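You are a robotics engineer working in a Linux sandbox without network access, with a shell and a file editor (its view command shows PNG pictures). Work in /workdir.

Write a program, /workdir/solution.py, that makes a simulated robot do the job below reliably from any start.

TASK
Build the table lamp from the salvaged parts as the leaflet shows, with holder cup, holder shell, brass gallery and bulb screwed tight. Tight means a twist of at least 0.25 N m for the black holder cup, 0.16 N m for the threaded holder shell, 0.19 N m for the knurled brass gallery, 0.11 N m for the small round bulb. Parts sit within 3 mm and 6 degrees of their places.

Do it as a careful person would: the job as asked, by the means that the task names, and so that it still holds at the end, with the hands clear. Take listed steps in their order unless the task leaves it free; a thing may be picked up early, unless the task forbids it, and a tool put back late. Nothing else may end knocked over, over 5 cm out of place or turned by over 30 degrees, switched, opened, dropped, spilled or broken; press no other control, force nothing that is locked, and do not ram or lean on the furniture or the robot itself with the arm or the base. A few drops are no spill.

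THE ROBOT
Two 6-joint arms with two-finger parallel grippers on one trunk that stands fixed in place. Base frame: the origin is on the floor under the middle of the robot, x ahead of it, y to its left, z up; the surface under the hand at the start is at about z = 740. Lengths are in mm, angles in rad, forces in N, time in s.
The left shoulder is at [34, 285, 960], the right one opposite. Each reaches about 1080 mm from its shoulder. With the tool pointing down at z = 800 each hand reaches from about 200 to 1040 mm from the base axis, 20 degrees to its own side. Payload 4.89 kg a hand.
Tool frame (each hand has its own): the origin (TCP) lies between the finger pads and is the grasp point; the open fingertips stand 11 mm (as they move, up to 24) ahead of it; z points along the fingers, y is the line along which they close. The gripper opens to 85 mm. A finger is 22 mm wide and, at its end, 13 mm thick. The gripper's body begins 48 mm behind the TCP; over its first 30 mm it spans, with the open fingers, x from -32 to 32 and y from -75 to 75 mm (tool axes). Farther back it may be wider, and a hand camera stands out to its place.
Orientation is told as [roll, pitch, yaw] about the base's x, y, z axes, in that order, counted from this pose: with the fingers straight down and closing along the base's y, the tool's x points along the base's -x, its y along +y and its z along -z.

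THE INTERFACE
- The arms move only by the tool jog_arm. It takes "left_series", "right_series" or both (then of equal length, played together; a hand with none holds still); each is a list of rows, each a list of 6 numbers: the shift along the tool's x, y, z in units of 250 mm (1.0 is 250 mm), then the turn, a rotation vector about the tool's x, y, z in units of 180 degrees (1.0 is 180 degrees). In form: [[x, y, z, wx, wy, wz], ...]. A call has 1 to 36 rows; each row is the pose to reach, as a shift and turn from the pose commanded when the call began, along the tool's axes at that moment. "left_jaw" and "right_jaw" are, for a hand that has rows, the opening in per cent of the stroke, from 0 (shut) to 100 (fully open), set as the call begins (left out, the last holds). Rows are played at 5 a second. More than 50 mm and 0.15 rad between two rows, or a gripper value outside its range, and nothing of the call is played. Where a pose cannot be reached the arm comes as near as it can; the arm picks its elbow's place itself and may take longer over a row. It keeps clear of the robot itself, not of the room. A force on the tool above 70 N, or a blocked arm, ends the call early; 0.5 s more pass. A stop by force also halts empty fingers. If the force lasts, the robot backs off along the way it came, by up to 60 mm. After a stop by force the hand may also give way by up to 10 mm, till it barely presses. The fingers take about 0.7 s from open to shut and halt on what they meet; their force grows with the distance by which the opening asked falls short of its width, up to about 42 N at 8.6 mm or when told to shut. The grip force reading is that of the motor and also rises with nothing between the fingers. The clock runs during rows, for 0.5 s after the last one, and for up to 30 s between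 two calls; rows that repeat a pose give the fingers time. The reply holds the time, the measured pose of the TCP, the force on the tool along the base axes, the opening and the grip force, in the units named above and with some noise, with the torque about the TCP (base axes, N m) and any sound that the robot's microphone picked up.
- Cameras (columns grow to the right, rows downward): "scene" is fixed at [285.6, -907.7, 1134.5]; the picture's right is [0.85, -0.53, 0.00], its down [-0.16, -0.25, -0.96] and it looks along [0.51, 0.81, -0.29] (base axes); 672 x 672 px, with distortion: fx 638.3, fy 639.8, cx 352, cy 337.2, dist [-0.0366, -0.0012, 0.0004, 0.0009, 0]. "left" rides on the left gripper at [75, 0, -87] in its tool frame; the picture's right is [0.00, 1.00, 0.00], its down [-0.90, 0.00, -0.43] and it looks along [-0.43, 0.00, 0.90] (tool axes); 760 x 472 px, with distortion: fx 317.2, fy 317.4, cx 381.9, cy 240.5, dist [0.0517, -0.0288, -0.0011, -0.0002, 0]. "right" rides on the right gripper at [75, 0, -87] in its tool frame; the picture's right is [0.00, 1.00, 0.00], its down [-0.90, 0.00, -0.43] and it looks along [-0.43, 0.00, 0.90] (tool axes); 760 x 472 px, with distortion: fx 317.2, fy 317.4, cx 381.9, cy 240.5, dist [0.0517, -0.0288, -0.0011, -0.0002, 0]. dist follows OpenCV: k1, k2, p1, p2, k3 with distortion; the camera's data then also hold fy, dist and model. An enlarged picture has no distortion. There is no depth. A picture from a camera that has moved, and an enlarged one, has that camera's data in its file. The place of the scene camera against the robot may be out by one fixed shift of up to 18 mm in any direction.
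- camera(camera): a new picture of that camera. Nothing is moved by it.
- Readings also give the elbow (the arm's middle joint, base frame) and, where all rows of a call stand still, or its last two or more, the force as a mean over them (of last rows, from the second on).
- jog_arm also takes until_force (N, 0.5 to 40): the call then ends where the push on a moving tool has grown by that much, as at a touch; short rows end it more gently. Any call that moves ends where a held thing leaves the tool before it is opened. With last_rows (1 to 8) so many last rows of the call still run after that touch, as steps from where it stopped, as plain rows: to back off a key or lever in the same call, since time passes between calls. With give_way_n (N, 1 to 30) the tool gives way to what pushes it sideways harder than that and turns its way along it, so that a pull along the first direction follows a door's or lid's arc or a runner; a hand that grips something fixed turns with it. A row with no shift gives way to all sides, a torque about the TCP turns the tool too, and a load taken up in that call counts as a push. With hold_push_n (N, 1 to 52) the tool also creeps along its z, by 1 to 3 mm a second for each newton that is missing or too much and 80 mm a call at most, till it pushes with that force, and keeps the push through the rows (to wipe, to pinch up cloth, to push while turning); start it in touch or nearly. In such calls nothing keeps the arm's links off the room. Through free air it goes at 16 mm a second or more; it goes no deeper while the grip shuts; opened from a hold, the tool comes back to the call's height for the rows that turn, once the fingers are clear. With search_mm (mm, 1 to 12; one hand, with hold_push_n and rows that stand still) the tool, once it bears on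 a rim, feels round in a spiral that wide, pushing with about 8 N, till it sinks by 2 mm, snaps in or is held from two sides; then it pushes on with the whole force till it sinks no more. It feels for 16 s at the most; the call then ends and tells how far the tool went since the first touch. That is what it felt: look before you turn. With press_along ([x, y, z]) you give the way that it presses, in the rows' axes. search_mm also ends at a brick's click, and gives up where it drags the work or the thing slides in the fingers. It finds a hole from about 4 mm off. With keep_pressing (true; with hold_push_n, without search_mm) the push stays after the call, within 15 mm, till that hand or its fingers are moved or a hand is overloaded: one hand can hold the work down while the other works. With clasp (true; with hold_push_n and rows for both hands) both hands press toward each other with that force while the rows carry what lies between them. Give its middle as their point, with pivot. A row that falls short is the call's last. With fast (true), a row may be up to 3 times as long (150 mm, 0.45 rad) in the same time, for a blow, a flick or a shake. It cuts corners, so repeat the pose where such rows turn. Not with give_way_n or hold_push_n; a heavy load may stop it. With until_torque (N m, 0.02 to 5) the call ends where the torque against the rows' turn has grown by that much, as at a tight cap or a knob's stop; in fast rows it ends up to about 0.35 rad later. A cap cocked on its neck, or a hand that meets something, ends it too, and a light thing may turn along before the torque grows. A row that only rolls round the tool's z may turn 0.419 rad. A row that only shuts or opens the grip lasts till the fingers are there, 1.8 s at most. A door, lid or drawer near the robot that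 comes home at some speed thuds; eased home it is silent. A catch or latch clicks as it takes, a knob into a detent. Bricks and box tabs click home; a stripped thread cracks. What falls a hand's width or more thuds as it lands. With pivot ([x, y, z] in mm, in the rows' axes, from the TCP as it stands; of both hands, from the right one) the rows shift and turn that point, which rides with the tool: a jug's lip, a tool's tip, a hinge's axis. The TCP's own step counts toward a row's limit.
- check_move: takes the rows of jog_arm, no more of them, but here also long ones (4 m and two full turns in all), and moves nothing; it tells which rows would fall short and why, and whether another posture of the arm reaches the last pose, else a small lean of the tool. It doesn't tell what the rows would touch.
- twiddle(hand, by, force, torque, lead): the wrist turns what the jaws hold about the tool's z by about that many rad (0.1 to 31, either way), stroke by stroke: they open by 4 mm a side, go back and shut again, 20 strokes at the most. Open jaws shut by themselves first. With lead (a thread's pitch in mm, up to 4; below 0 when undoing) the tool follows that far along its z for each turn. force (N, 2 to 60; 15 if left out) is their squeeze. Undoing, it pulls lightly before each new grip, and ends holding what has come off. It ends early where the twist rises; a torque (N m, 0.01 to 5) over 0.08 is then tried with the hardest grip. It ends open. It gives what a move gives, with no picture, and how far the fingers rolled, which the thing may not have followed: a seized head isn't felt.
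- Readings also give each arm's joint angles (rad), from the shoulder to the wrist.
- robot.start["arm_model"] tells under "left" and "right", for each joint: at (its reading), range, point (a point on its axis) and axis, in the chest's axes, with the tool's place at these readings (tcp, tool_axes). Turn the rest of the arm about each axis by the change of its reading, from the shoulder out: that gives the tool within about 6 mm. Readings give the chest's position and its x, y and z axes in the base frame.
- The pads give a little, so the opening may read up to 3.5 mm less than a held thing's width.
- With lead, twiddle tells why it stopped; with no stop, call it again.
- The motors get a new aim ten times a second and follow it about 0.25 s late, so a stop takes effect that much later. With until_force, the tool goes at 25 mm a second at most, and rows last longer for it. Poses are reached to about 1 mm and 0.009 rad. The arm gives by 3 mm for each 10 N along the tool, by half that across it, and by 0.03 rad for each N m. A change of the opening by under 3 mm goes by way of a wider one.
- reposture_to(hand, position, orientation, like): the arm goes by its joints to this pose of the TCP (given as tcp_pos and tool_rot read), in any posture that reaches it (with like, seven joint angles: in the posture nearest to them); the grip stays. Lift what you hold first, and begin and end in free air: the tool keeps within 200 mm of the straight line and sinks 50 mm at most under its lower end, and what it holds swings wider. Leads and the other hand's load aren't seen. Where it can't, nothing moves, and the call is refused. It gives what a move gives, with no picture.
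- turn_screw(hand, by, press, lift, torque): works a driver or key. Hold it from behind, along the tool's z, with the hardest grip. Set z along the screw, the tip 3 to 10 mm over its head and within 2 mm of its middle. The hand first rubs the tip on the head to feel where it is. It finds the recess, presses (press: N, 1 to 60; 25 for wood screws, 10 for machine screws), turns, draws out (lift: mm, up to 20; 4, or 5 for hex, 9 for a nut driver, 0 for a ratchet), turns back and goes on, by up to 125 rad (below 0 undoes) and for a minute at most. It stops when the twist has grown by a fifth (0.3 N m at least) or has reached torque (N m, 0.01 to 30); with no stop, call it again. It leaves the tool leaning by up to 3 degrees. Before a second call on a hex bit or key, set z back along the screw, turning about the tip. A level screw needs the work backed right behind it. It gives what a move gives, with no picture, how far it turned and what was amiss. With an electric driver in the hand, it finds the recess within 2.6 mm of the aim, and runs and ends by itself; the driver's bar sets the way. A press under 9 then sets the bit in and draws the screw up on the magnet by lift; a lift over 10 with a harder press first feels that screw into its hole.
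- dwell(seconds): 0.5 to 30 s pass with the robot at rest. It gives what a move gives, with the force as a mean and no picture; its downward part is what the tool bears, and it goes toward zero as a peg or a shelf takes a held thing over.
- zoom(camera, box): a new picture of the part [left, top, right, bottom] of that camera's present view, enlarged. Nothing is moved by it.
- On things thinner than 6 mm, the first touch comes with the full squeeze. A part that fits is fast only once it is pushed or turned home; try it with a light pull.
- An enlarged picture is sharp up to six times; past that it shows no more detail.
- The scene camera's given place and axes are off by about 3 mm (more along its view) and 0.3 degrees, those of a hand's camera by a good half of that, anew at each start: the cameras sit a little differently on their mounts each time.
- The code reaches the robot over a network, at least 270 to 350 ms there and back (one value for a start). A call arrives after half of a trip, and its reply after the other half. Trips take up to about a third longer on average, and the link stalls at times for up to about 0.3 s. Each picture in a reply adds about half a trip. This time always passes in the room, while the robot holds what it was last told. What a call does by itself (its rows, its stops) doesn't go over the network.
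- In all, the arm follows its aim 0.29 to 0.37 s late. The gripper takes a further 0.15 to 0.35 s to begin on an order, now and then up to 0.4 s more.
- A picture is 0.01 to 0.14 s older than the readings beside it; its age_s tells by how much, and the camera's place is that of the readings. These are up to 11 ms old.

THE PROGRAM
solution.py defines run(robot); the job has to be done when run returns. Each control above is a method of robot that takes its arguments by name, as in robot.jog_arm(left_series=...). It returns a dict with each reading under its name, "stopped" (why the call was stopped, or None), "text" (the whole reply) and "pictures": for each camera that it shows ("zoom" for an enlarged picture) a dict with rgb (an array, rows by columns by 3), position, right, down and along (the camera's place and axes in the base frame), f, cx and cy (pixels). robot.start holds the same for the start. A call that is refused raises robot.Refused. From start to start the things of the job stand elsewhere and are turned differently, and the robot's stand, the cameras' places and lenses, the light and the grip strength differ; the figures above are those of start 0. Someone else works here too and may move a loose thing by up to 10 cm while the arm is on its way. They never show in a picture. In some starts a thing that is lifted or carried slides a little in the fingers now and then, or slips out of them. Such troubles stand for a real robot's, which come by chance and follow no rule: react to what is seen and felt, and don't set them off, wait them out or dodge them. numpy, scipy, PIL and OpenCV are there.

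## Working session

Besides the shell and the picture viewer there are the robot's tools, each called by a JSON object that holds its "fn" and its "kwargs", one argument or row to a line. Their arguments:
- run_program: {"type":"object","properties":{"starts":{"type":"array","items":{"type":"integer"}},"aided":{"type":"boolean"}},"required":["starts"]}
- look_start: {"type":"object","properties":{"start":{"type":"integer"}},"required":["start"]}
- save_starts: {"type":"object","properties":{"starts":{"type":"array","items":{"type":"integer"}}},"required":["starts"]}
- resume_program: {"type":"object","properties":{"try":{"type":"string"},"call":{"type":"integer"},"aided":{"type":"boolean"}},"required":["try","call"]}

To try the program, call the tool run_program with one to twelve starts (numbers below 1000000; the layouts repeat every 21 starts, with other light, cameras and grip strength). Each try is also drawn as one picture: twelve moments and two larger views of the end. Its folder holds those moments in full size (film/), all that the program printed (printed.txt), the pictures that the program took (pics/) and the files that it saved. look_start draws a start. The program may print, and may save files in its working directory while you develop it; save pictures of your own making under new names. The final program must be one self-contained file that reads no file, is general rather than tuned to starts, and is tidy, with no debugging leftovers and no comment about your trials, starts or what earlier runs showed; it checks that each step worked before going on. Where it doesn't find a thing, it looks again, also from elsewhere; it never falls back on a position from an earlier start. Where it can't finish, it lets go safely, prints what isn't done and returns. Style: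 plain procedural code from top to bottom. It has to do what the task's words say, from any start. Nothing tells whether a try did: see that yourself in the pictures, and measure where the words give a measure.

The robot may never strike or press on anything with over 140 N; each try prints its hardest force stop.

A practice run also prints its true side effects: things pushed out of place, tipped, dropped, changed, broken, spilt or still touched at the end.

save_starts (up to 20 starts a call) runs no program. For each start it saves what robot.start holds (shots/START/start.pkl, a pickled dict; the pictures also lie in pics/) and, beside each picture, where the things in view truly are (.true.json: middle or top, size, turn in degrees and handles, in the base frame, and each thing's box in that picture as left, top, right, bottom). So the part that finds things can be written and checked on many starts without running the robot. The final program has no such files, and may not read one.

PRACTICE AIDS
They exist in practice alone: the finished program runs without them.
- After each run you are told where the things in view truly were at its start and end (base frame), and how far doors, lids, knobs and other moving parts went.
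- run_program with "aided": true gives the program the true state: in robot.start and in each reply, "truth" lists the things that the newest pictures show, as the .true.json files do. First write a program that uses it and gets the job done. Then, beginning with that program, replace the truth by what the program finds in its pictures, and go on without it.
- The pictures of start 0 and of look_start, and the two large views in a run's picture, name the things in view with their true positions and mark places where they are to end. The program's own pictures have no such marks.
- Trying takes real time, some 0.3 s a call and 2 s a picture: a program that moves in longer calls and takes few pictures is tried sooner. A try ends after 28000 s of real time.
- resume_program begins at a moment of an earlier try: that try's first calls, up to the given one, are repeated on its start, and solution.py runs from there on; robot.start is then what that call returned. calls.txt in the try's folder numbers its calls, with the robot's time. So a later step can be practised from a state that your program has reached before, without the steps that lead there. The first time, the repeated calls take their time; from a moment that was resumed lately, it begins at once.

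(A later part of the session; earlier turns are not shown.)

```bash
cd /workdir && for f in runs/023_*/log.txt; do echo "== $f"; awk '/< close_on True/&&b{p=1} /> close_on/{b=($0~/base/)} p{print} /< slide_lamp|EXC/{p=0}' $f | grep -vE "fit |^ *[0-9.]+ +[<>] " | cut -c1-140 | sed 's/  */ /g'; done
```

```text
== runs/023_start217/log.txt
 112.4 #39 l 1 [853.7 95.1 876. -0.2 -0.5] F [ 2.9 -3.1 -7.5] Tz -0.01 gap 9.4 
 114.4 #40 l 5 until_force=12 [831.9 105.2 879.3 -0.3 -0.1] F [ 0.5 0.4 -15.6] Tz 0.05 gap 9.4 
 114.4 T base [831. 105.6 742. ] tilt 1 yaw -78.0 inhand [-1. 0.5 60.3]
 116.3 #41 l 4 until_force=6 [831.3 105.4 876.3 -0.2 -0.1] F [-3.1 0.9 -5.6] Tz 0.03 gap 9.4 ose now lies on the row's line, as fa
 116.3 T base [831. 105.6 740. ] tilt 0 yaw -78.0 inhand [-1.6 0.8 60.3]
 118.3 #42 l 1 left_jaw=25.41 [831.4 105.4 876.7 -0.2 -0.1] F [-0.7 0.1 0.6] Tz 0.01 gap 21.2 
 119.7 #43 l 2 [834.1 104.6 918. -0.2 -0.1] F [0.5 1.4 0.3] Tz 0.01 gap 21.2 
 240.6 #108 l 1 [ 829.7 101.8 873.8 -110.1 35. ] F [ 4.1 0.1 -9.4] Tz -0.05 gap 9.4 
 243.0 #109 l 12 until_force=12 [ 812.8 124.8 875.9 -110.1 34.9] F [ 0.6 0.1 -16. ] Tz -0.04 gap 9.4 ose now lies on the row's 
 243.0 T base [814.1 128.6 741. ] tilt 0 yaw -77.0 inhand [-29. 1.7 50.4]
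 243.0 T foot cup [814. 129. 763.] tilt 0 yaw -166.0 
 243.0 T barrel [814. 128. 776.] tilt 0 yaw -138.0 
 244.6 #110 l 4 until_force=6 [ 813.4 123.9 874.2 -110.1 34.9] F [ 0.2 -0.8 -13.7] Tz -0.04 gap 9.4 ose now lies on the row's li
 244.6 T base [815.1 127.6 740. ] tilt 0 yaw -77.0 inhand [-29.1 2. 50.6]
 244.6 T foot cup [815. 128. 762.] tilt 0 yaw -166.0 
 244.6 T barrel [814. 128. 774.] tilt 0 yaw -138.0 
 246.2 #111 l 1 left_jaw=25.41 [ 813.7 125.1 874.6 -110. 34.9] F [ 0.5 -0.2 -0.5] Tz 0.0 gap 21.4 
 248.0 #112 l 4 [ 805. 99. 910. -110.1 34.9] F [ 1. 0.1 -0.1] Tz 0.01 gap 21.4 
 249.2 #113 l 1 [ 806. 101.5 917. -110.1 34.9] F [ 0.7 1. -0.9] Tz -0.02 gap 21.4 
 262.2 #122 l 1 [ 813.5 123.1 873.3 -110. 34.8] F [-4. 0.4 -7.6] Tz -0.01 gap 9.4 
 263.9 #123 l 6 until_force=12 [ 808.9 134.3 873.4 -110. 34.9] F [-4.1 5.1 -0.6] Tz 0.03 gap 9.4 ose now lies on the row's line,
 263.9 T base [810.1 138.6 740. ] tilt 0 yaw -77.0 inhand [-28.3 1.5 50.2]
 263.9 T foot cup [810. 140. 762.] tilt 0 yaw -166.0 
 263.9 T barrel [810. 139. 774.] tilt 0 yaw -137.0 
 265.8 #124 l 4 until_force=6 [ 808.8 134.4 873.3 -110. 35.1] F [-2.2 1.8 -0.4] Tz 0.01 gap 9.4 ose now lies on the row's line, 
 267.4 #125 l 1 left_jaw=25.41 [ 809.2 132.1 873.7 -110. 34.9] F [-0.1 0. -0.4] Tz -0.02 gap 21.3 
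 269.0 #126 l 3 [ 800.3 107.4 909.9 -110. 34.7] F [ 0.3 0. -0.1] Tz -0.01 gap 21.3 
 270.2 #127 l 1 [ 800.6 109.2 917.1 -110. 35.1] F [0. 1.2 0.1] Tz 0.0 gap 21.3 
 287.1 #139 l 1 [ 809. 135. 874.6 -110.1 34.6] F [ 0.4 -2.9 -9.7] Tz 0.02 gap 9.3 
 288.9 #140 l 4 until_force=12 [ 799.3 147.9 877.8 -110.2 34.7] F [ 0. 0. -16.2] Tz 0.01 gap 9.3 
 288.9 T base [801.1 151.6 743. ] tilt 0 yaw -77.0 inhand [-29.3 1.9 51.3]
 288.9 T foot cup [801. 153. 765.] tilt 0 yaw -166.0 
 288.9 T barrel [800. 152. 777.] tilt 0 yaw -137.0 
 290.8 #141 l 4 until_force=6 [ 798.4 146.8 874.6 -110.2 34.8] F [ 3. -1. -11.3] Tz 0.0 gap 9.3 ose now lies on the row's line
 290.8 T base [800.1 150.6 740. ] tilt 0 yaw -77.0 inhand [-29.2 1.7 51.1]
 290.8 T foot cup [800. 152. 762.] tilt 0 yaw -166.0 
 290.8 T barrel [800. 151. 774.] tilt 0 yaw -137.0 
 293.3 #142 l 1 left_jaw=25.41 [ 798.4 146.8 874.6 -110.2 34.8] F [ 0.8 0.2 -0.2] Tz -0.02 gap 21.4 
 295.0 #143 l 3 [ 789. 123.7 912.1 -110.2 35.1] F [0.1 0. 0.6] Tz -0.02 gap 21.4 
 296.2 #144 l 1 [ 789.7 123.1 916.3 -110.2 34.8] F [-0.4 -0.5 -0.1] Tz -0.04 gap 21.4 
 310.9 #154 l 1 [ 798.8 147.1 874. -109.8 35.2] F [ 3.6 0. -9. ] Tz 0.0 gap 9.4 
 312.6 #155 l 4 until_force=12 [ 782.6 149.3 876.7 -109.8 34.9] F [ 0.2 -0.4 -16.2] Tz -0.01 gap 9.4 
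 312.6 T base [784.1 152.5 742. ] tilt 0 yaw -76.0 inhand [-29.8 2. 50.8]
 312.6 T foot cup [783. 154. 764.] tilt 0 yaw -166.0 
 312.6 T barrel [783. 153. 776.] tilt 0 yaw -137.0 
 314.6 #156 l 4 until_force=6 [ 782.5 149.3 874.4 -109.8 35.2] F [-4.2 2.4 -4.1] Tz 0.02 gap 9.4 ose now lies on the row's line, 
 314.6 T base [784.1 153.5 740. ] tilt 0 yaw -76.0 inhand [-29.1 1.6 51. ]
 314.6 T foot cup [784. 154. 762.] tilt 0 yaw -166.0 
 314.6 T barrel [783. 153. 774.] tilt 0 yaw -137.0 
 316.6 #157 l 1 left_jaw=25.41 [ 782.6 149.3 874.7 -109.8 35.1] F [0.5 1. 0.1] Tz 0.0 gap 21.3 
 318.2 #158 l 3 [ 773.4 123.2 911.1 -109.8 35.1] F [ 0.7 0.3 -0.6] Tz 0.0 gap 21.3 
 319.4 #159 l 1 [ 774.7 125.1 916.3 -109.8 35.1] F [-0.8 -0.9 0.3] Tz 0.02 gap 21.3 
 334.9 #170 l 1 [ 784. 153.7 876.2 -110.1 -0.3] F [ 3.2 -2.3 -6.8] Tz 0.02 gap 9.7 
 337.0 #171 l 12 until_force=12 [ 789.1 163.3 881.3 -110.4 -0.7] F [-3.4 -7.1 1.1] Tz 0.03 gap 9.7 ose now lies on the row's line
 337.0 T base [787.1 159.5 737. ] tilt 5 yaw -76.0 inhand [-2.4 1.6 60.3]
 337.0 T foot cup [785. 156. 764.] tilt 5 yaw -165.0 
 337.0 T barrel [785. 157. 777.] tilt 5 yaw -137.0 
 338.4 #172 l 4 until_force=6 [ 787.5 159.5 879.2 -110.2 -0.8] F [-3.8 -5.9 -2.5] Tz -0.01 gap 9.7 ose now lies on the row's line,
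 338.4 T base [786.1 156.5 738. ] tilt 3 yaw -76.0 inhand [-1.3 1.4 60.2]
 338.4 T foot cup [785. 155. 763.] tilt 3 yaw -165.0 
 338.4 T barrel [785. 156. 776.] tilt 3 yaw -137.0 
 340.5 #173 l 1 left_jaw=25.41 [ 787.8 159.3 879.6 -110.4 -0.6] F [0.4 0. 0.8] Tz 0.03 gap 21.2 
 340.5 T base [784.1 153.5 740. ] tilt 0 yaw -76.0 inhand [-5. 0.2 63.7]
 340.5 T foot cup [784. 154. 762.] tilt 0 yaw -165.0 
 340.5 T barrel [784. 154. 774.] tilt 0 yaw -136.0 
 341.9 #174 l 2 [ 788.9 162.7 917.4 -110.4 -0.6] F [0.9 0.6 0.4] Tz -0.01 gap 21.2 
 353.4 #182 l 1 [ 784.2 153.2 876.9 -110.2 0.1] F [ 0.7 -0.6 -9.7] Tz 0.0 gap 9.5 
 355.7 #183 l 12 until_force=12 [ 796.4 174. 878.8 -110.2 0.1] F [ 1.2 1.3 -14. ] Tz 0.01 gap 9.5 ose now lies on the row's l
 355.7 T base [797.1 174.5 739. ] tilt 1 yaw -76.0 inhand [ 1.7 2.1 61.8]
 355.7 T foot cup [797. 176. 763.] tilt 1 yaw -165.0 
 355.7 T barrel [797. 176. 775.] tilt 1 yaw -136.0 
 357.4 #184 l 4 until_force=6 [ 796.4 174. 877.6 -110.2 0.1] F [ -1.5 -0.9 -10.5] Tz 0.05 gap 9.5 ose now lies on the row's lin
 357.4 T base [796.1 173.5 740. ] tilt 0 yaw -76.0 inhand [ 0.4 1.5 61.6]
 357.4 T foot cup [796. 175. 762.] tilt 0 yaw -165.0 
 357.4 T barrel [796. 174. 774.] tilt 0 yaw -136.0 
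 359.0 #185 l 1 left_jaw=25.41 [ 796.4 173.1 877.9 -110.2 0.1] F [ 0.6 -0.8 0.1] Tz -0.02 gap 21.0 
 360.4 #186 l 2 [ 796.1 174.4 914.8 -110.2 0.1] F [-0.2 -0.9 -1. ] Tz 0.02 gap 21.0 
 373.9 #195 l 1 [ 796.4 174.3 876.1 -109.7 0.1] F [ 4.1 -3.4 -6.3] Tz -0.02 gap 9.8 
 376.3 #196 l 7 until_force=12 [ 808. 189.6 884.2 -109.9 -0.5] F [-2.8 -6.7 -0.3] Tz -0.04 gap 9.8 ose now lies on the row's line
 376.3 T base [805.1 183.4 735. ] tilt 9 yaw -73.0 inhand [-5.1 1.8 60.2]
 376.3 T foot cup [801. 178. 765.] tilt 9 yaw -163.0 
 376.3 T barrel [802. 180. 779.] tilt 9 yaw -133.0 
 377.6 #197 l 4 until_force=6 [ 805.9 186. 882.7 -110.1 -0.6] F [-4. -6.8 -0.9] Tz 0.05 gap 9.8 ose now lies on the row's line, 
 377.6 T base [803.1 181.4 737. ] tilt 7 yaw -73.0 inhand [-3.4 0.8 60.7]
 377.6 T foot cup [801. 177. 765.] tilt 7 yaw -162.0 
 377.6 T barrel [801. 178. 778.] tilt 7 yaw -133.0 
 379.8 #198 l 1 left_jaw=25.41 [ 805.5 186.6 881.9 -110.2 -0.5] F [ 1. -0.2 -0.5] Tz 0.03 gap 21.4 
 379.8 T base [799.1 173.4 740. ] tilt 0 yaw -73.0 inhand [-12.9 0.4 66. ]
 379.8 T foot cup [799. 174. 762.] tilt 0 yaw -163.0 
 379.8 T barrel [799. 173. 774.] tilt 0 yaw -136.0 
 381.1 #199 l 2 [ 808.2 188.3 917.9 -110.2 -0.5] F [ 0.8 -0.4 1. ] Tz 0.01 gap 21.4 
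 395.8 #210 l 1 [ 799.5 174. 877. -109.8 0.3] F [ 3.7 -0.2 -4.7] Tz -0.01 gap 9.2 
 398.0 #211 l 7 until_force=12 [ 805. 184.3 882.2 -109.9 -0.6] F [-4. -6.8 -1. ] Tz 0.02 gap 9.2 ose now lies on the row's line,
 398.0 T base [803.1 179.4 737. ] tilt 5 yaw -73.0 inhand [-3.4 1.8 61.2]
 398.0 T foot cup [801. 176. 764.] tilt 5 yaw -162.0 
 398.0 T barrel [802. 177. 777.] tilt 5 yaw -135.0 
 399.4 #212 l 4 until_force=6 [ 803. 179.8 880. -109.7 -0.7] F [-2.7 -6.7 -2.8] Tz 0.02 gap 9.2 ose now lies on the row's line, 
 399.4 T base [802.1 176.4 739. ] tilt 3 yaw -73.0 inhand [-1.6 2.2 61. ]
 399.4 T foot cup [801. 175. 763.] tilt 3 yaw -162.0 
 399.4 T barrel [801. 176. 776.] tilt 3 yaw -135.0 
 401.6 #213 l 1 left_jaw=25.41 [ 802.9 179.4 880.1 -109.8 -0.6] F [ 0.3 -0.2 -0.3] Tz 0.03 gap 21.3 
 401.6 T base [799.1 174.4 740. ] tilt 0 yaw -74.0 inhand [-4.1 -0.2 64.1]
 401.6 T foot cup [799. 175. 762.] tilt 0 yaw -163.0 
 401.6 T barrel [799. 174. 774.] tilt 0 yaw -136.0 
 402.9 #214 l 2 [ 805.6 184.1 918.9 -109.8 -0.6] F [-0.4 -0.6 0.1] Tz 0.01 gap 21.3 
 415.6 #223 l 1 [ 799.6 174.4 875.6 -110.2 0.2] F [ 5. 0.6 -7.7] Tz 0.0 gap 9.8 
 417.8 #224 l 7 until_force=12 [ 804.9 184.3 880.5 -110.5 -0.9] F [-4.3 -7.1 -1.3] Tz 0.0 gap 9.8 ose now lies on the row's line, 
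 417.8 T base [803.1 180.4 737. ] tilt 5 yaw -73.0 inhand [-2.1 1.4 59.5]
 417.8 T foot cup [801. 177. 764.] tilt 5 yaw -162.0 
 417.8 T barrel [802. 178. 777.] tilt 5 yaw -135.0 
 419.3 #225 l 4 until_force=6 [ 802.8 180.6 878. -110.7 -0.8] F [-3.3 -6. -4.1] Tz -0.03 gap 9.8 ose now lies on the row's line,
 419.3 T base [801.1 177.4 739. ] tilt 2 yaw -73.0 inhand [-1.5 1.2 60. ]
 419.3 T foot cup [801. 176. 763.] tilt 2 yaw -162.0 
 419.3 T barrel [801. 177. 776.] tilt 2 yaw -136.0 
 421.3 #226 l 1 left_jaw=25.41 [ 803. 180.4 878.2 -110.9 -0.7] F [0.8 0.2 0.7] Tz 0.02 gap 21.0 
 421.3 T base [799.1 175.4 740. ] tilt 0 yaw -74.0 inhand [-4.1 -0.3 62.3]
 421.3 T foot cup [800. 176. 762.] tilt 0 yaw -163.0 
 421.3 T barrel [800. 175. 774.] tilt 0 yaw -136.0 
 422.7 #227 l 2 [ 803.6 184.1 919. -110.8 -0.7] F [ 0.5 -0.9 -0.5] Tz 0.02 gap 21.0 
 434.2 #235 l 1 [ 799.7 175.3 875.8 -109.9 -0.5] F [ 2.2 -4.1 -6.5] Tz 0.04 gap 9.6 
 436.5 #236 l 7 until_force=12 [ 809.3 187.2 882.2 -110. -0.7] F [-3.8 -7. 0.5] Tz 0.0 gap 9.6 ose now lies on the row's line, 
 436.5 T base [807.1 182.3 737. ] tilt 6 yaw -71.0 inhand [-3.3 1.3 60.2]
 436.5 T foot cup [805. 178. 765.] tilt 6 yaw -160.0 
 436.5 T barrel [806. 180. 778.] tilt 6 yaw -133.0 
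 437.9 #237 l 4 until_force=6 [ 806.7 183. 879.7 -110.2 -0.5] F [-2.4 -6.8 -2.5] Tz -0.01 gap 9.6 ose now lies on the row's line,
 437.9 T base [805.1 179.3 738. ] tilt 4 yaw -71.0 inhand [-2.2 1.6 59.7]
 437.9 T foot cup [804. 177. 764.] tilt 4 yaw -160.0 
 437.9 T barrel [805. 178. 776.] tilt 4 yaw -134.0 
 440.7 #238 l 1 left_jaw=25.41 [ 806.6 182.6 879.8 -110.3 -0.4] F [-0.2 -1. 0. ] Tz -0.02 gap 21.8 
 440.7 T base [802.1 175.4 740. ] tilt 0 yaw -72.0 inhand [-6.6 -0. 63.8]
 440.7 T foot cup [802. 176. 762.] tilt 0 yaw -161.0 
 440.7 T barrel [802. 176. 774.] tilt 0 yaw -135.0 
 442.1 #239 l 2 [ 808.6 185.4 919.1 -110.3 -0.4] F [ 0. -0.1 -0.5] Tz -0.02 gap 21.8 
 454.8 #248 l 1 [ 802. 175.7 876. -110.2 -0.5] F [ 5.3 -1.7 -7.7] Tz 0.0 gap 9.6 
 457.5 #249 l 6 until_force=12 [ 809.4 194.9 884.5 -110.3 -1.5] F [-2.8 -6.1 -1.2] Tz -0.01 gap 9.6 ose now lies on the row's line
 457.5 T base [806.1 188.4 735. ] tilt 9 yaw -74.0 inhand [-4.5 1.3 59.6]
 457.5 T foot cup [803. 182. 766.] tilt 9 yaw -164.0 
 457.5 T barrel [804. 184. 780.] tilt 9 yaw -137.0 
 459.2 #250 l 4 until_force=6 [ 807.6 191.6 882.9 -110.5 -2.1] F [-3.9 -6.4 -1.8] Tz 0.01 gap 9.6 ose now lies on the row's line, 
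 459.2 T base [805.1 185.4 736. ] tilt 7 yaw -74.0 inhand [-3.3 1.9 60. ]
 459.2 T foot cup [802. 181. 765.] tilt 7 yaw -163.0 
 459.2 T barrel [803. 182. 779.] tilt 7 yaw -137.0 
 461.8 #251 l 1 left_jaw=25.41 [ 807.8 191.7 882.8 -110.6 -2. ] F [-0.2 0.8 0.7] Tz 0.01 gap 20.9 
 461.8 T base [800.1 176.5 740. ] tilt 0 yaw -75.0 inhand [-13.5 0. 67.3]
 461.8 T foot cup [800. 178. 762.] tilt 0 yaw -164.0 
 461.8 T barrel [800. 177. 774.] tilt 0 yaw -124.0 
 463.1 #252 l 2 [ 810.5 194. 918.3 -110.6 -2. ] F [ 0.4 0.2 -0.3] Tz 0.0 gap 20.9 
 478.6 #264 l 1 [ 800.6 177.1 875.8 -110.1 0.3] F [ 1.4 -0.2 -9.1] Tz 0.04 gap 9.7 
 481.0 #265 l 6 until_force=12 [ 813.1 196.6 877. -110.1 0.1] F [ -1.1 -0.1 -15.1] Tz 0.01 gap 9.7 ose now lies on the row's li
 481.0 T base [812.1 196.5 740. ] tilt 0 yaw -75.0 inhand [ 0.6 1. 61. ]
 481.0 T foot cup [812. 197. 762.] tilt 0 yaw -164.0 
 481.0 T barrel [812. 197. 774.] tilt 0 yaw -124.0 
 482.9 #266 l 4 until_force=6 [ 812.7 197.1 876.7 -110.2 0.3] F [-3.4 1. -5.3] Tz 0.01 gap 9.7 ose now lies on the row's line, 
 485.5 #267 l 1 left_jaw=25.41 [ 812.8 197.1 876.7 -110.1 0.3] F [ 0.1 -0.3 0.2] Tz -0.01 gap 21.5 
 486.9 #268 l 2 [ 812. 196.4 919. -110.1 0.2] F [-0.3 -0.4 0.1] Tz -0.04 gap 21.5 
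 499.6 #277 l 1 [ 812.7 196.6 876. -110.1 -0.1] F [ 4.4 0.2 -7.2] Tz 0.01 gap 9.5 
 501.6 #278 l 4 until_force=12 [ 827.3 200.8 876.4 -110.1 -0.1] F [ 6. 1.6 -4.4] Tz 0.04 gap 9.5 ose now lies on the row's line,
 501.6 T base [827.1 201.5 740. ] tilt 0 yaw -75.0 inhand [ 1.8 1.4 60.4]
 501.6 T foot cup [828. 202. 762.] tilt 0 yaw -164.0 
 501.6 T barrel [827. 201. 774.] tilt 0 yaw -124.0 
 503.1 #279 l 4 until_force=6 [ 827.7 200.8 876.1 -110.1 0. ] F [-0.5 0.3 -1.2] Tz 0.04 gap 9.5 ose now lies on the row's line, 
 504.7 #280 l 1 left_jaw=25.41 [ 827.7 200.8 876.1 -110.1 0. ] F [-0.1 0.1 -0.1] Tz 0.0 gap 21.2 
 506.1 #281 l 2 [ 826.9 200.7 919.8 -110.1 0. ] F [-0.1 -0.6 -0.3] Tz 0.0 gap 21.2 
 520.5 #291 l 1 [ 823.9 190.4 872.3 -109.8 49.7] F [-2.2 -3.1 -9.4] Tz 0.02 gap 9.5 
 523.1 #292 l 12 until_force=12 [ 812.5 170.2 881.2 -110.2 51.1] F [ 2.9 4.7 -4.4] Tz -0.03 gap 9.5 ose now lies on the row's lin
 523.1 T base [820.1 187.5 735. ] tilt 10 yaw -75.0 inhand [-30.5 1.4 50.2]
 523.1 T foot cup [824. 195. 766.] tilt 10 yaw -165.0 
 523.1 T barrel [822. 192. 781.] tilt 10 yaw -124.0 
 524.6 #293 l 4 until_force=6 [ 815.7 173.3 879.6 -110.2 51.2] F [ 2.9 5.7 -5.1] Tz -0.02 gap 9.5 ose now lies on the row's line,
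 524.6 T base [822.1 189.5 736. ] tilt 8 yaw -75.0 inhand [-31.8 1.4 49.3]
 524.6 T foot cup [825. 196. 765.] tilt 8 yaw -164.0 
 524.6 T barrel [823. 193. 779.] tilt 8 yaw -124.0 
 526.6 #294 l 1 left_jaw=25.41 [ 815.4 173.3 880. -110.1 51.2] F [-0.1 0.5 -0.1] Tz 0.01 gap 21.4 
 526.6 T base [827.1 199.5 740. ] tilt 0 yaw -75.0 
 526.6 T foot cup [827. 200. 762.] tilt 0 yaw -164.0 
 526.6 T barrel [827. 200. 774.] tilt 0 yaw -124.0 
 528.2 #295 l 3 [ 800.9 136.5 910.8 -110.1 51.1] F [ 0.2 -0.2 0.1] Tz 0.01 gap 21.4 
 529.4 #296 l 1 [ 804.4 140. 916.6 -110.1 51.1] F [ 0.4 -0.2 -0.3] Tz 0.01 gap 21.4 
 543.2 #306 l 1 [ 818. 176.2 871.5 -110.3 49.8] F [ 3.4 -2.4 -7.9] Tz -0.11 gap 9.6 
 545.9 #307 l 9 until_force=12 [ 799. 144. 879.2 -110. 50.5] F [-0.6 0. 0.3] Tz -0.02 gap 0.0 ng left the tool; the commande
 545.9 T foot cup [826. 198. 762.] tilt 0 yaw -164.0 
 545.9 T barrel [825. 198. 774.] tilt 0 yaw -124.0 
 545.9 EXC RuntimeError('the base slipped out of the fingers') 
 630.3 #347 r 1 [ 818.7 190.1 872.5 -129.8 49.6] F [ 1.9 -1.8 -5.7] Tz -0.07 gap 9.6 
 632.5 #348 r 11 until_force=12 [ 807.1 178. 879.3 -129.5 50.9] F [ 4.7 5.5 -1.5] Tz 0.0 gap 9.6 ose now lies on the row's line,
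 632.5 T base [818.1 190.4 736. ] tilt 7 yaw -74.0 inhand [-31.4 1.9 49. ]
 632.5 T foot cup [821. 195. 765.] tilt 7 yaw -163.0 
 632.5 T barrel [820. 193. 779.] tilt 7 yaw -122.0 
 634.1 #349 r 4 until_force=6 [ 807.8 179. 878.8 -129.5 51.4] F [ 7.5 5.2 -1.9] Tz -0.01 gap 9.6 ose now lies on the row's line,
< truncated lines 191-302 >
... -0.4 -9. ] Tz -0.03 gap 9.8 
 126.6 T base [ 834.3 -104.6 740. ] tilt 0 yaw 39.0 inhand [-0.2 -1.9 62.2]
 128.5 #51 r 4 until_force=6 [ 834.7 -104.1 879.2 -130.1 0.2] F [ 2.9 0.3 -2. ] Tz -0.06 gap 9.8 ose now lies on the row's line,
 130.1 #52 r 1 right_jaw=25.41 [ 833.6 -104.2 879.1 -130.1 0.2] F [-0.4 0. 0.2] Tz 0.02 gap 21.2 
 131.4 #53 r 2 [ 832.3 -105.3 917.3 -130.1 -0.2] F [0.2 0.2 0.1] Tz -0.01 gap 21.6 
 266.3 #116 r 1 [ 833.5 -101.5 873.7 109.9 35.1] F [ -0.3 2.7 -10.7] Tz 0.01 gap 9.8 
 269.6 #117 r 12 until_force=12 [ 800.4 -147.9 879.1 110. 35. ] F [ 2.8 2.6 -11.1] Tz -0.04 gap 9.8 
 269.6 T base [ 801.1 -149.7 740. ] tilt 0 yaw 33.0 inhand [-36.2 0.6 51.7]
 269.6 T foot cup [ 802. -151. 762.] tilt 0 yaw -95.0 
 269.6 T barrel [ 802. -150. 774.] tilt 0 yaw -171.0 
 271.4 #118 r 4 until_force=6 [ 800.9 -147.4 878.7 110. 35.1] F [ 2.6 5.3 -3.9] Tz 0.03 gap 9.8 ose now lies on the row's line, 
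 274.8 #119 r 1 right_jaw=25.41 [ 800.9 -147.5 878.7 110. 35.1] F [-0.6 1.6 -0.2] Tz 0.03 gap 21.2 
 276.3 #120 r 3 [ 790.4 -124.3 915.3 109.9 35.4] F [-0.1 -0.7 0.8] Tz -0.02 gap 21.2 
 277.5 #121 r 1 [ 791.2 -122.4 917.6 110. 35. ] F [-0.5 -0.1 -0.6] Tz -0.03 gap 21.2 
 290.0 #130 r 1 [ 801. -146.8 874.4 109.6 34.9] F [ 0.1 1.8 -7.8] Tz 0.04 gap 9.4 
 292.1 #131 r 4 until_force=12 [ 798.6 -165.8 877.7 109.6 35. ] F [ 0.2 0.7 -3.2] Tz -0.02 gap 9.4 ose now lies on the row's line
 292.1 T base [ 799.1 -167.7 740. ] tilt 0 yaw 32.0 inhand [-35.4 0.7 50.5]
 292.1 T foot cup [ 799. -169. 762.] tilt 0 yaw -95.0 
 292.1 T barrel [ 800. -169. 774.] tilt 0 yaw -172.0 
 293.6 #132 r 4 until_force=6 [ 798.6 -165.7 877.7 109.6 35.1] F [ 0.3 0.3 -0.1] Tz -0.01 gap 9.4 ose now lies on the row's line,
 295.1 #133 r 1 right_jaw=25.41 [ 798.6 -165.7 877.7 109.6 35.1] F [ 0.6 -0.3 -0.3] Tz 0.02 gap 21.2 
 296.9 #134 r 4 [ 789.5 -140.4 912.2 109.6 35.1] F [ 0.1 -0.3 0.2] Tz -0.03 gap 21.2 
 298.0 #135 r 1 [ 789.6 -141.4 917.6 109.6 35.1] F [ 0.6 -0.1 -0.5] Tz -0.02 gap 21.2 
 311.8 #145 r 1 [ 799.6 -169.9 876.8 110. 0. ] F [ 2.7 0.8 -9.9] Tz 0.0 gap 9.7 
 314.4 #146 r 12 until_force=12 [ 813.3 -189.1 885.7 110.2 -0.9] F [-3. 5.8 -2. ] Tz 0.0 gap 9.7 ose now lies on the row's line,
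 314.4 T base [ 809. -179.7 739. ] tilt 10 yaw 29.0 inhand [-11.3 0.1 59.9]
 314.4 T foot cup [ 805. -173. 766.] tilt 10 yaw -99.0 
 314.4 T barrel [ 807. -175. 780.] tilt 10 yaw -174.0 
 315.8 #147 r 4 until_force=6 [ 811. -186.1 883.9 110.4 -1.3] F [-3.1 5.8 -2.5] Tz 0.0 gap 9.7 ose now lies on the row's line, a
 315.8 T base [ 807. -177.7 739. ] tilt 8 yaw 29.0 inhand [-9.8 0.6 60.2]
 315.8 T foot cup [ 804. -172. 765.] tilt 8 yaw -98.0 
 315.8 T barrel [ 806. -174. 779.] tilt 8 yaw -174.0 
 317.9 #148 r 1 right_jaw=25.41 [ 811.2 -186.5 883.6 110.5 -1.6] F [0.7 1.1 0.2] Tz -0.01 gap 21.2 
 317.9 T base [ 802. -167.7 740. ] tilt 0 yaw 30.0 
 317.9 T foot cup [ 802. -168. 762.] tilt 0 yaw -98.0 
 317.9 T barrel [ 802. -168. 774.] tilt 0 yaw -174.0 
 319.2 #149 r 2 [ 813.2 -189.3 917.3 110.5 -1.2] F [ 0.3 -0.5 -0.2] Tz 0.01 gap 21.5 
 334.8 #161 r 1 [ 802.6 -169.3 875.9 109.9 0.2] F [ 0.2 -0.2 -7.1] Tz -0.02 gap 9.6 
 337.0 #162 r 12 until_force=12 [ 822. -182.7 877.3 109.9 0.4] F [ 4.5 -1.5 -4.2] Tz 0.01 gap 9.6 ose now lies on the row's line
 337.0 T base [ 821. -180.7 740. ] tilt 0 yaw 31.0 inhand [-4.6 0.9 61.3]
 337.0 T foot cup [ 821. -181. 762.] tilt 0 yaw -97.0 
 337.0 T barrel [ 822. -181. 774.] tilt 0 yaw -174.0 
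 338.5 #163 r 4 until_force=6 [ 822.2 -182.7 877.3 109.9 0.3] F [-0.4 -0.4 -0.5] Tz -0.03 gap 9.6 ose now lies on the row's line,
 340.1 #164 r 1 right_jaw=25.41 [ 821. -181.6 877.3 109.9 0.3] F [-0.1 -0.5 0.5] Tz 0.0 gap 21.5 
 341.4 #165 r 2 [ 822.2 -182.5 917.1 109.9 0.3] F [0.3 0. 0.1] Tz 0.02 gap 21.9 
 357.4 #177 r 1 [ 822.1 -182.4 877.2 109.9 0.2] F [-3.2 1.6 -9.5] Tz -0.02 gap 9.6 
 359.8 #178 r 7 until_force=12 [ 844.5 -196.9 882. 110. 0.3] F [ 6.9 -1.8 -6.8] Tz 0.01 gap 9.6 ose now lies on the row's line,
 359.8 T base [ 844. -194.7 740. ] tilt 1 yaw 31.0 inhand [-4.5 0.2 65. ]
 359.8 T foot cup [ 844. -195. 762.] tilt 1 yaw -97.0 
 359.8 T barrel [ 845. -195. 774.] tilt 1 yaw -174.0 
 361.2 #179 r 4 until_force=6 [ 845.7 -197.1 881.2 109.9 0.4] F [ 1.9 0.8 -9.6] Tz -0.05 gap 9.6 ose now lies on the row's line,
 362.7 #180 r 1 right_jaw=25.41 [ 844.9 -197.1 881.9 109.9 0.4] F [-0.2 0.2 -0.1] Tz 0.02 gap 21.7 
 364.1 #181 r 2 [ 843.9 -197.1 917.3 109.9 0.2] F [-0.6 -0.3 1.1] Tz 0.0 gap 21.7 
 376.4 #190 r 1 [ 845.6 -196.8 876.9 109.9 -0.2] F [ 0.7 -3.1 -8.7] Tz -0.01 gap 9.6 
 378.3 #191 r 5 until_force=12 [ 848.8 -212.7 884.6 110. -0.7] F [-0.4 7.9 -3.9] Tz 0.01 gap 9.6 
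 378.3 T base [ 847. -205.7 738. ] tilt 8 yaw 31.0 inhand [-8.4 0.2 60.7]
 378.3 T foot cup [ 845. -200. 766.] tilt 8 yaw -97.0 
 378.3 T barrel [ 847. -202. 779.] tilt 8 yaw -173.0 
 379.9 #192 r 4 until_force=6 [ 848.7 -208.3 882.7 110.3 -1. ] F [-1.5 6.1 -4. ] Tz -0.05 gap 9.6 ose now lies on the row's line,
 379.9 T base [ 847. -202.7 738. ] tilt 5 yaw 31.0 inhand [-6.8 0.3 60.8]
 379.9 T foot cup [ 845. -198. 765.] tilt 5 yaw -97.0 
 379.9 T barrel [ 847. -200. 778.] tilt 5 yaw -173.0 
 381.9 #193 r 1 right_jaw=25.41 [ 848.7 -208.3 882.6 110.4 -1.2] F [ 0.2 0.2 -0.4] Tz -0.03 gap 21.7 
 381.9 T base [ 845. -195.7 740. ] tilt 0 yaw 31.0 inhand [-13.6 -0.2 66.9]
 381.9 T foot cup [ 845. -196. 762.] tilt 0 yaw -97.0 
 381.9 T barrel [ 845. -196. 774.] tilt 0 yaw -174.0 
 383.2 #194 r 2 [ 849.8 -210.8 917.7 110.4 -0.8] F [ 0.8 0.6 -1.2] Tz -0.02 gap 21.7 
 397.3 #204 r 1 [ 844.9 -195.4 872.1 109.7 50. ] F [ 0.6 1.5 -8.6] Tz 0.03 gap 9.3 
 400.3 #205 r 12 until_force=12 [ 832.9 -157.1 874.7 109.7 50.5] F [ -0.5 -1.2 -16.7] Tz 0.03 gap 9.3 ose now lies on the row's l
 400.3 T base [ 833. -157.7 741. ] tilt 1 yaw 31.0 inhand [-44.6 0.4 35. ]
 400.3 T foot cup [ 833. -159. 763.] tilt 1 yaw -97.0 
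 400.3 T barrel [ 834. -159. 775.] tilt 1 yaw -175.0 
 402.0 #206 r 4 until_force=6 [ 834.2 -157.7 873.8 109.7 50.6] F [ 0.5 -2. -12.8] Tz -0.01 gap 9.3 ose now lies on the row's li
 404.0 #207 r 1 right_jaw=25.41 [ 833.8 -156.8 874.7 109.7 50.3] F [1. 0.3 0.4] Tz 0.02 gap 21.9 
 405.5 #208 r 3 [ 822.5 -125.9 902.3 109.8 50.3] F [ 0.3 -0.1 0.4] Tz -0.02 gap 21.9 
 406.6 #209 r 1 [ 822.6 -122.7 918.9 109.7 50.3] F [ 0.4 -0.2 -0.6] Tz 0.0 gap 21.9 
 422.1 #221 r 1 [ 834.5 -158.7 872. 110.2 49.9] F [ 4.6 -1.4 -6.1] Tz -0.07 gap 9.2 
 423.9 #222 r 4 until_force=12 [ 829.4 -145.5 878.5 110.1 50.5] F [ 4.1 -7.3 0.9] Tz 0.02 gap 9.2 
 423.9 T base [ 831. -149.7 738. ] tilt 7 yaw 31.0 inhand [-42. 0.5 37.9]
 423.9 T foot cup [ 833. -156. 765.] tilt 7 yaw -97.0 
 423.9 T barrel [ 833. -154. 778.] tilt 7 yaw -174.0 
 425.3 #223 r 4 until_force=6 [ 830.5 -148.4 876.9 110. 50.6] F [ 3.7 -6. -2.2] Tz 0.03 gap 9.2 ose now lies on the row's line, 
 425.3 T base [ 832.1 -151.7 739. ] tilt 5 yaw 32.0 inhand [-42.1 0.3 36.8]
 425.3 T foot cup [ 833. -157. 764.] tilt 5 yaw -96.0 
 425.3 T barrel [ 833. -155. 777.] tilt 5 yaw -174.0 
 428.1 #224 r 1 right_jaw=25.41 [ 830.8 -148.7 877.2 109.9 50.5] F [-0.4 0. -0.1] Tz 0.0 gap 21.8 
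 428.1 T base [ 835.1 -158.7 740. ] tilt 0 yaw 32.0 inhand [-41.5 0. 45.8]
 428.1 T foot cup [ 835. -159. 762.] tilt 0 yaw -96.0 
 428.1 T barrel [ 835. -159. 774.] tilt 0 yaw -174.0 
 429.8 #225 r 4 [ 816.8 -112. 907.5 110. 50.5] F [-0.8 -0.1 -1. ] Tz -0.02 gap 21.8 
 431.0 #226 r 1 [ 819.6 -116. 917.4 110. 50.3] F [ 0.3 -0.7 -0.1] Tz 0.0 gap 21.8 
 444.7 #236 r 1 [ 831.5 -149.3 872.8 110. 49.6] F [ 2.2 2.1 -9.3] Tz 0.01 gap 9.6 
 446.8 #237 r 5 until_force=12 [ 811.9 -140.9 876.3 110. 50.3] F [ -0.9 -0.6 -13.6] Tz -0.02 gap 9.6 
 446.8 T base [ 815. -150.7 740. ] tilt 0 yaw 31.0 inhand [-41.1 0.9 44.9]
 446.8 T foot cup [ 815. -151. 762.] tilt 0 yaw -97.0 
 446.8 T barrel [ 815. -151. 774.] tilt 0 yaw -175.0 
 448.6 #238 r 4 until_force=6 [ 811.8 -140.9 876.5 109.9 50.6] F [-2.9 0.3 -5.2] Tz -0.04 gap 9.6 ose now lies on the row's line,
 450.1 #239 r 1 right_jaw=25.41 [ 811.5 -139.9 876.5 109.9 50.6] F [ 0.2 0. -0.1] Tz 0.03 gap 21.8 
 451.9 #240 r 4 [ 800.5 -107.9 905. 110. 50.4] F [-0.1 -0.1 0.5] Tz 0.04 gap 21.8 
 453.0 #241 r 1 [ 799.4 -107.1 915.8 109.9 50.6] F [0.8 0.7 0.2] Tz 0.01 gap 21.8 
== runs/023_start4205/log.txt
 139.8 #50 l 1 [854.6 54.9 877. -59.7 0.4] F [-3.6 -0.7 -7.1] Tz 0.02 gap 9.7 
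 142.9 #51 l 9 until_force=12 [818.2 72.7 878.9 -59.7 0.2] F [-1.1 0.2 -2.7] Tz 0.04 gap 9.7 ose now lies on the row's line, as f
 142.9 T base [818.9 73. 740. ] tilt 0 yaw -4.0 inhand [ 1.4 1.4 62.9]
 144.4 #52 l 4 until_force=6 [818.4 72.8 878.9 -59.7 0.3] F [0.4 0.1 0.9] Tz 0.01 gap 9.7 ose now lies on the row's line, as far a
 146.0 #53 l 1 left_jaw=25.41 [818.3 71.8 878.9 -59.7 0.3] F [ 0. -0.7 -0.7] Tz 0.04 gap 21.4 
 147.4 #54 l 2 [819.2 72.4 917.6 -59.7 0.3] F [ 0.2 -0.7 0.4] Tz -0.01 gap 21.4 
 267.8 #120 l 1 [819.5 78.4 874.2 79.9 34.9] F [-6. 0.9 -6.1] Tz -0.09 gap 9.5 
 270.6 #121 l 12 until_force=12 [840.2 44.4 879.2 80. 35.2] F [ 3.5 -4.4 -6.1] Tz 0.02 gap 9.5 ose now lies on the row's line, as 
 270.6 T base [840. 39. 739.] tilt 1 yaw 0.0 inhand [-33.1 0.3 52.8]
 270.6 T foot cup [841. 38. 763.] tilt 1 yaw 129.0 
 270.6 T barrel [841. 38. 775.] tilt 1 yaw -105.0 
 272.2 #122 l 4 until_force=6 [840.3 44.8 878.7 80. 35. ] F [ 2.5 -2.3 -9.7] Tz -0.03 gap 9.5 ose now lies on the row's line, as f
 272.2 T foot cup [840. 39. 762.] tilt 1 yaw 129.0 
 272.2 T barrel [840. 39. 774.] tilt 1 yaw -105.0 
 274.0 #123 l 1 left_jaw=25.41 [838.3 47.3 878.9 80. 34.8] F [-0.5 0.6 0.1] Tz 0.03 gap 21.6 
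 275.8 #124 l 4 [844.2 73. 915.8 80. 35. ] F [ 0.7 -0.6 -0.3] Tz 0.01 gap 21.6 
 277.0 #125 l 1 [842.7 72.3 916.7 80. 34.8] F [ 0.1 -0.3 1.1] Tz 0.0 gap 21.6 
 290.4 #134 l 1 [841.4 44.3 874.5 80. 34.8] F [-2.4 2.2 -7.5] Tz -0.01 gap 9.7 
 292.3 #135 l 4 until_force=12 [849.1 27.1 880. 79.9 35.1] F [ 0.6 2.3 -11.2] Tz -0.04 gap 9.7 
 292.3 T base [849. 24. 740.] tilt 0 yaw 0.0 inhand [-35.9 0.1 53. ]
 292.3 T foot cup [849. 23. 762.] tilt 0 yaw 129.0 
 292.3 T barrel [848. 23. 774.] tilt 0 yaw -104.0 
 294.3 #136 l 4 until_force=6 [849.1 27.3 880. 80. 35.4] F [-1.7 2.8 -5.8] Tz 0.0 gap 9.7 ose now lies on the row's line, as far
 296.3 #137 l 1 left_jaw=25.41 [849.1 27.2 880.3 79.9 35.4] F [-0.1 -0.1 0.4] Tz 0.02 gap 21.4 
 297.9 #138 l 3 [853. 53.6 916.5 79.9 35.2] F [ 0.1 0.8 -0.5] Tz 0.03 gap 21.4 
 299.1 #139 l 1 [854.6 52.3 916.3 79.9 35.3] F [-0.1 0.1 -0.9] Tz -0.02 gap 21.4 
 314.9 #150 l 1 [848.8 24.4 875.7 79.9 -0.3] F [-2.1 0.7 -5.8] Tz 0.0 gap 9.3 
 316.9 #151 l 12 until_force=12 [832.5 34.9 877.4 79.9 -0.3] F [-7.6 3.7 -3.5] Tz -0.02 gap 9.3 ose now lies on the row's line, as
 316.9 T base [832. 35. 740.] tilt 1 yaw 1.0 inhand [-1.7 0.6 60.4]
 316.9 T foot cup [831. 34. 762.] tilt 1 yaw 130.0 
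 316.9 T barrel [831. 34. 775.] tilt 1 yaw -104.0 
 318.2 #152 l 4 until_force=6 [834.3 34.1 876.6 79.9 -0.2] F [-1.1 0.7 -3.1] Tz 0.02 gap 9.3 ose now lies on the row's line, as fa
 318.2 T base [834. 33. 740.] tilt 0 yaw 1.0 inhand [-0.6 0.5 60.6]
 318.2 T foot cup [834. 33. 762.] tilt 0 yaw 130.0 
 318.2 T barrel [834. 33. 774.] tilt 0 yaw -104.0 
 319.8 #153 l 1 left_jaw=25.41 [835.2 33.9 877.6 79.9 -0. ] F [-0.3 0.3 0.9] Tz 0.0 gap 21.5 
 321.3 #154 l 2 [834.3 32.1 917.1 79.9 -0.2] F [ 0.1 -0.3 0.6] Tz 0.0 gap 21.5 
 333.7 #162 l 1 [834.6 35.1 876.8 79.9 -0. ] F [-2.7 1.5 -7. ] Tz 0.0 gap 9.5 
 336.4 #163 l 9 until_force=12 [809.5 52.1 880.1 79.9 0.4] F [-4.6 2.9 -6.6] Tz 0.0 gap 9.5 ose now lies on the row's line, as fa
 336.4 T base [809. 51. 740.] tilt 1 yaw 1.0 inhand [-1.2 0.7 63.1]
 336.4 T foot cup [808. 50. 762.] tilt 1 yaw 130.0 
 336.4 T barrel [808. 50. 774.] tilt 1 yaw -104.0 
 337.9 #164 l 4 until_force=6 [808.8 52.9 879.6 79.9 0.4] F [-4.5 2.1 -6.9] Tz -0.01 gap 9.5 ose now lies on the row's line, as f
 340.4 #165 l 1 left_jaw=25.41 [808.6 53. 879.6 79.9 0.4] F [ 0.7 -0.7 0.5] Tz 0.0 gap 21.6 
 341.8 #166 l 2 [811.4 51.5 917.2 79.8 0.5] F [-0.2 0.1 0.8] Tz 0.0 gap 21.6 
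 355.1 #175 l 1 [808.1 51.2 876.7 80.2 -0. ] F [-2.1 -1. -6.6] Tz 0.03 gap 9.5 
 357.1 #176 l 5 until_force=12 [817.7 70.6 878.3 80.1 -0.2] F [ -2. -1.1 -12.5] Tz -0.03 gap 9.5 
 357.1 T base [817.1 70. 740. ] tilt 0 yaw 2.0 inhand [-1. 1.2 62.3]
 357.1 T foot cup [817. 69. 762.] tilt 0 yaw 131.0 
 357.1 T barrel [817. 69. 774.] tilt 0 yaw -103.0 
 358.9 #177 l 4 until_force=6 [818.6 70.5 879.7 80.1 -0.3] F [-1.5 0.2 -2. ] Tz -0.03 gap 9.5 ose now lies on the row's line, as f
 358.9 T foot cup [819. 69. 762.] tilt 0 yaw 131.0 
 360.8 #178 l 1 left_jaw=25.41 [818.7 70.5 879.8 80.1 -0.4] F [-0.3 -0.1 1.1] Tz 0.03 gap 21.6 
 362.2 #179 l 2 [818.2 70. 916.3 80.1 -0.4] F [-0.5 0. -0.3] Tz 0.03 gap 21.6 
 380.1 #191 l 1 [821.5 83.2 872. 79.8 49.9] F [-4. 3.5 -7.3] Tz -0.09 gap 9.6 
 382.3 #192 l 12 until_force=12 [808.4 63.8 873.3 79.9 49.9] F [-5.4 -5.8 -1.1] Tz -0.04 gap 9.6 ose now lies on the row's line, as
 382.3 T base [806. 51. 740.] tilt 0 yaw 1.0 inhand [-36.7 0.6 45.4]
 382.3 T foot cup [806. 50. 762.] tilt 0 yaw 130.0 
 382.3 T barrel [806. 50. 774.] tilt 0 yaw -104.0 
 383.8 #193 l 4 until_force=6 [808.4 63.7 873.3 80. 49.8] F [-2.8 -1.5 -1.1] Tz -0.01 gap 9.6 ose now lies on the row's line, as f
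 385.9 #194 l 1 left_jaw=25.41 [808.4 63.7 873.4 79.9 49.8] F [ 0.3 -0.6 -0.8] Tz -0.01 gap 21.6 
 387.7 #195 l 4 [815.8 100.4 901.1 80. 49.8] F [0.3 0.1 0.4] Tz 0.01 gap 21.6 
 388.9 #196 l 1 [815.1 97.5 916.9 79.9 49.7] F [ 0.2 -0.1 0. ] Tz 0.02 gap 21.6 
 403.0 #206 l 1 [808.7 63.5 872.9 79.9 49.6] F [-2.6 2.4 -8. ] Tz -0.03 gap 9.7 
 405.1 #207 l 8 until_force=12 [795.4 45.6 873.9 79.4 49.9] F [-5.6 -4.4 -1.6] Tz -0.04 gap 9.7 ose now lies on the row's line, as 
 405.1 T base [793. 33. 740.] tilt 0 yaw 1.0 inhand [-37.3 0.3 45.6]
 405.1 T foot cup [793. 33. 762.] tilt 0 yaw 130.0 
 405.1 T barrel [793. 33. 774.] tilt 0 yaw -104.0 
 406.6 #208 l 4 until_force=6 [795.3 45.5 873.8 79.5 50. ] F [-1.8 0.1 -1.5] Tz -0.02 gap 9.7 ose now lies on the row's line, as f
 408.2 #209 l 1 left_jaw=25.41 [795.3 45.5 873.8 79.4 50. ] F [-0.6 -0.4 0.3] Tz 0.0 gap 21.7 
 410.0 #210 l 4 [801.9 79.3 902.7 79.4 50. ] F [0.7 0.5 0. ] Tz -0.01 gap 21.7 
 411.2 #211 l 1 [800.9 79.9 917.2 79.5 50. ] F [0. 0.4 0.5] Tz -0.03 gap 21.7 
 425.5 #221 l 1 [795.1 45.1 871.8 80.1 49.7] F [ 1. 1.2 -12.3] Tz 0.0 gap 9.6 
 427.6 #222 l 3 until_force=12 [786.7 36.2 876.5 79.7 49.7] F [-0.2 4.4 -7.7] Tz 0.04 gap 9.6 ose now lies on the row's line, as f
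 427.6 T base [785.1 26. 740. ] tilt 0 yaw 2.0 inhand [-40.7 0.1 45.5]
 427.6 T foot cup [785. 26. 762.] tilt 0 yaw 131.0 
 427.6 T barrel [784. 26. 774.] tilt 0 yaw -103.0 
 429.2 #223 l 4 until_force=6 [786.4 37. 876.1 79.7 49.8] F [-1.6 2.2 -6.4] Tz -0.02 gap 9.6 ose now lies on the row's line, as f
 431.4 #224 l 1 left_jaw=25.41 [786.5 37. 876.2 79.7 49.8] F [-0.1 -0.2 -1. ] Tz 0.03 gap 21.5 
 433.3 #225 l 4 [791.3 69.4 905.7 79.7 49.8] F [ 0. 0.7 -0.4] Tz 0.01 gap 21.5 
 434.5 #226 l 1 [793. 71.1 917.7 79.6 49.9] F [-0.1 0.7 0.4] Tz -0.03 gap 21.5 
```

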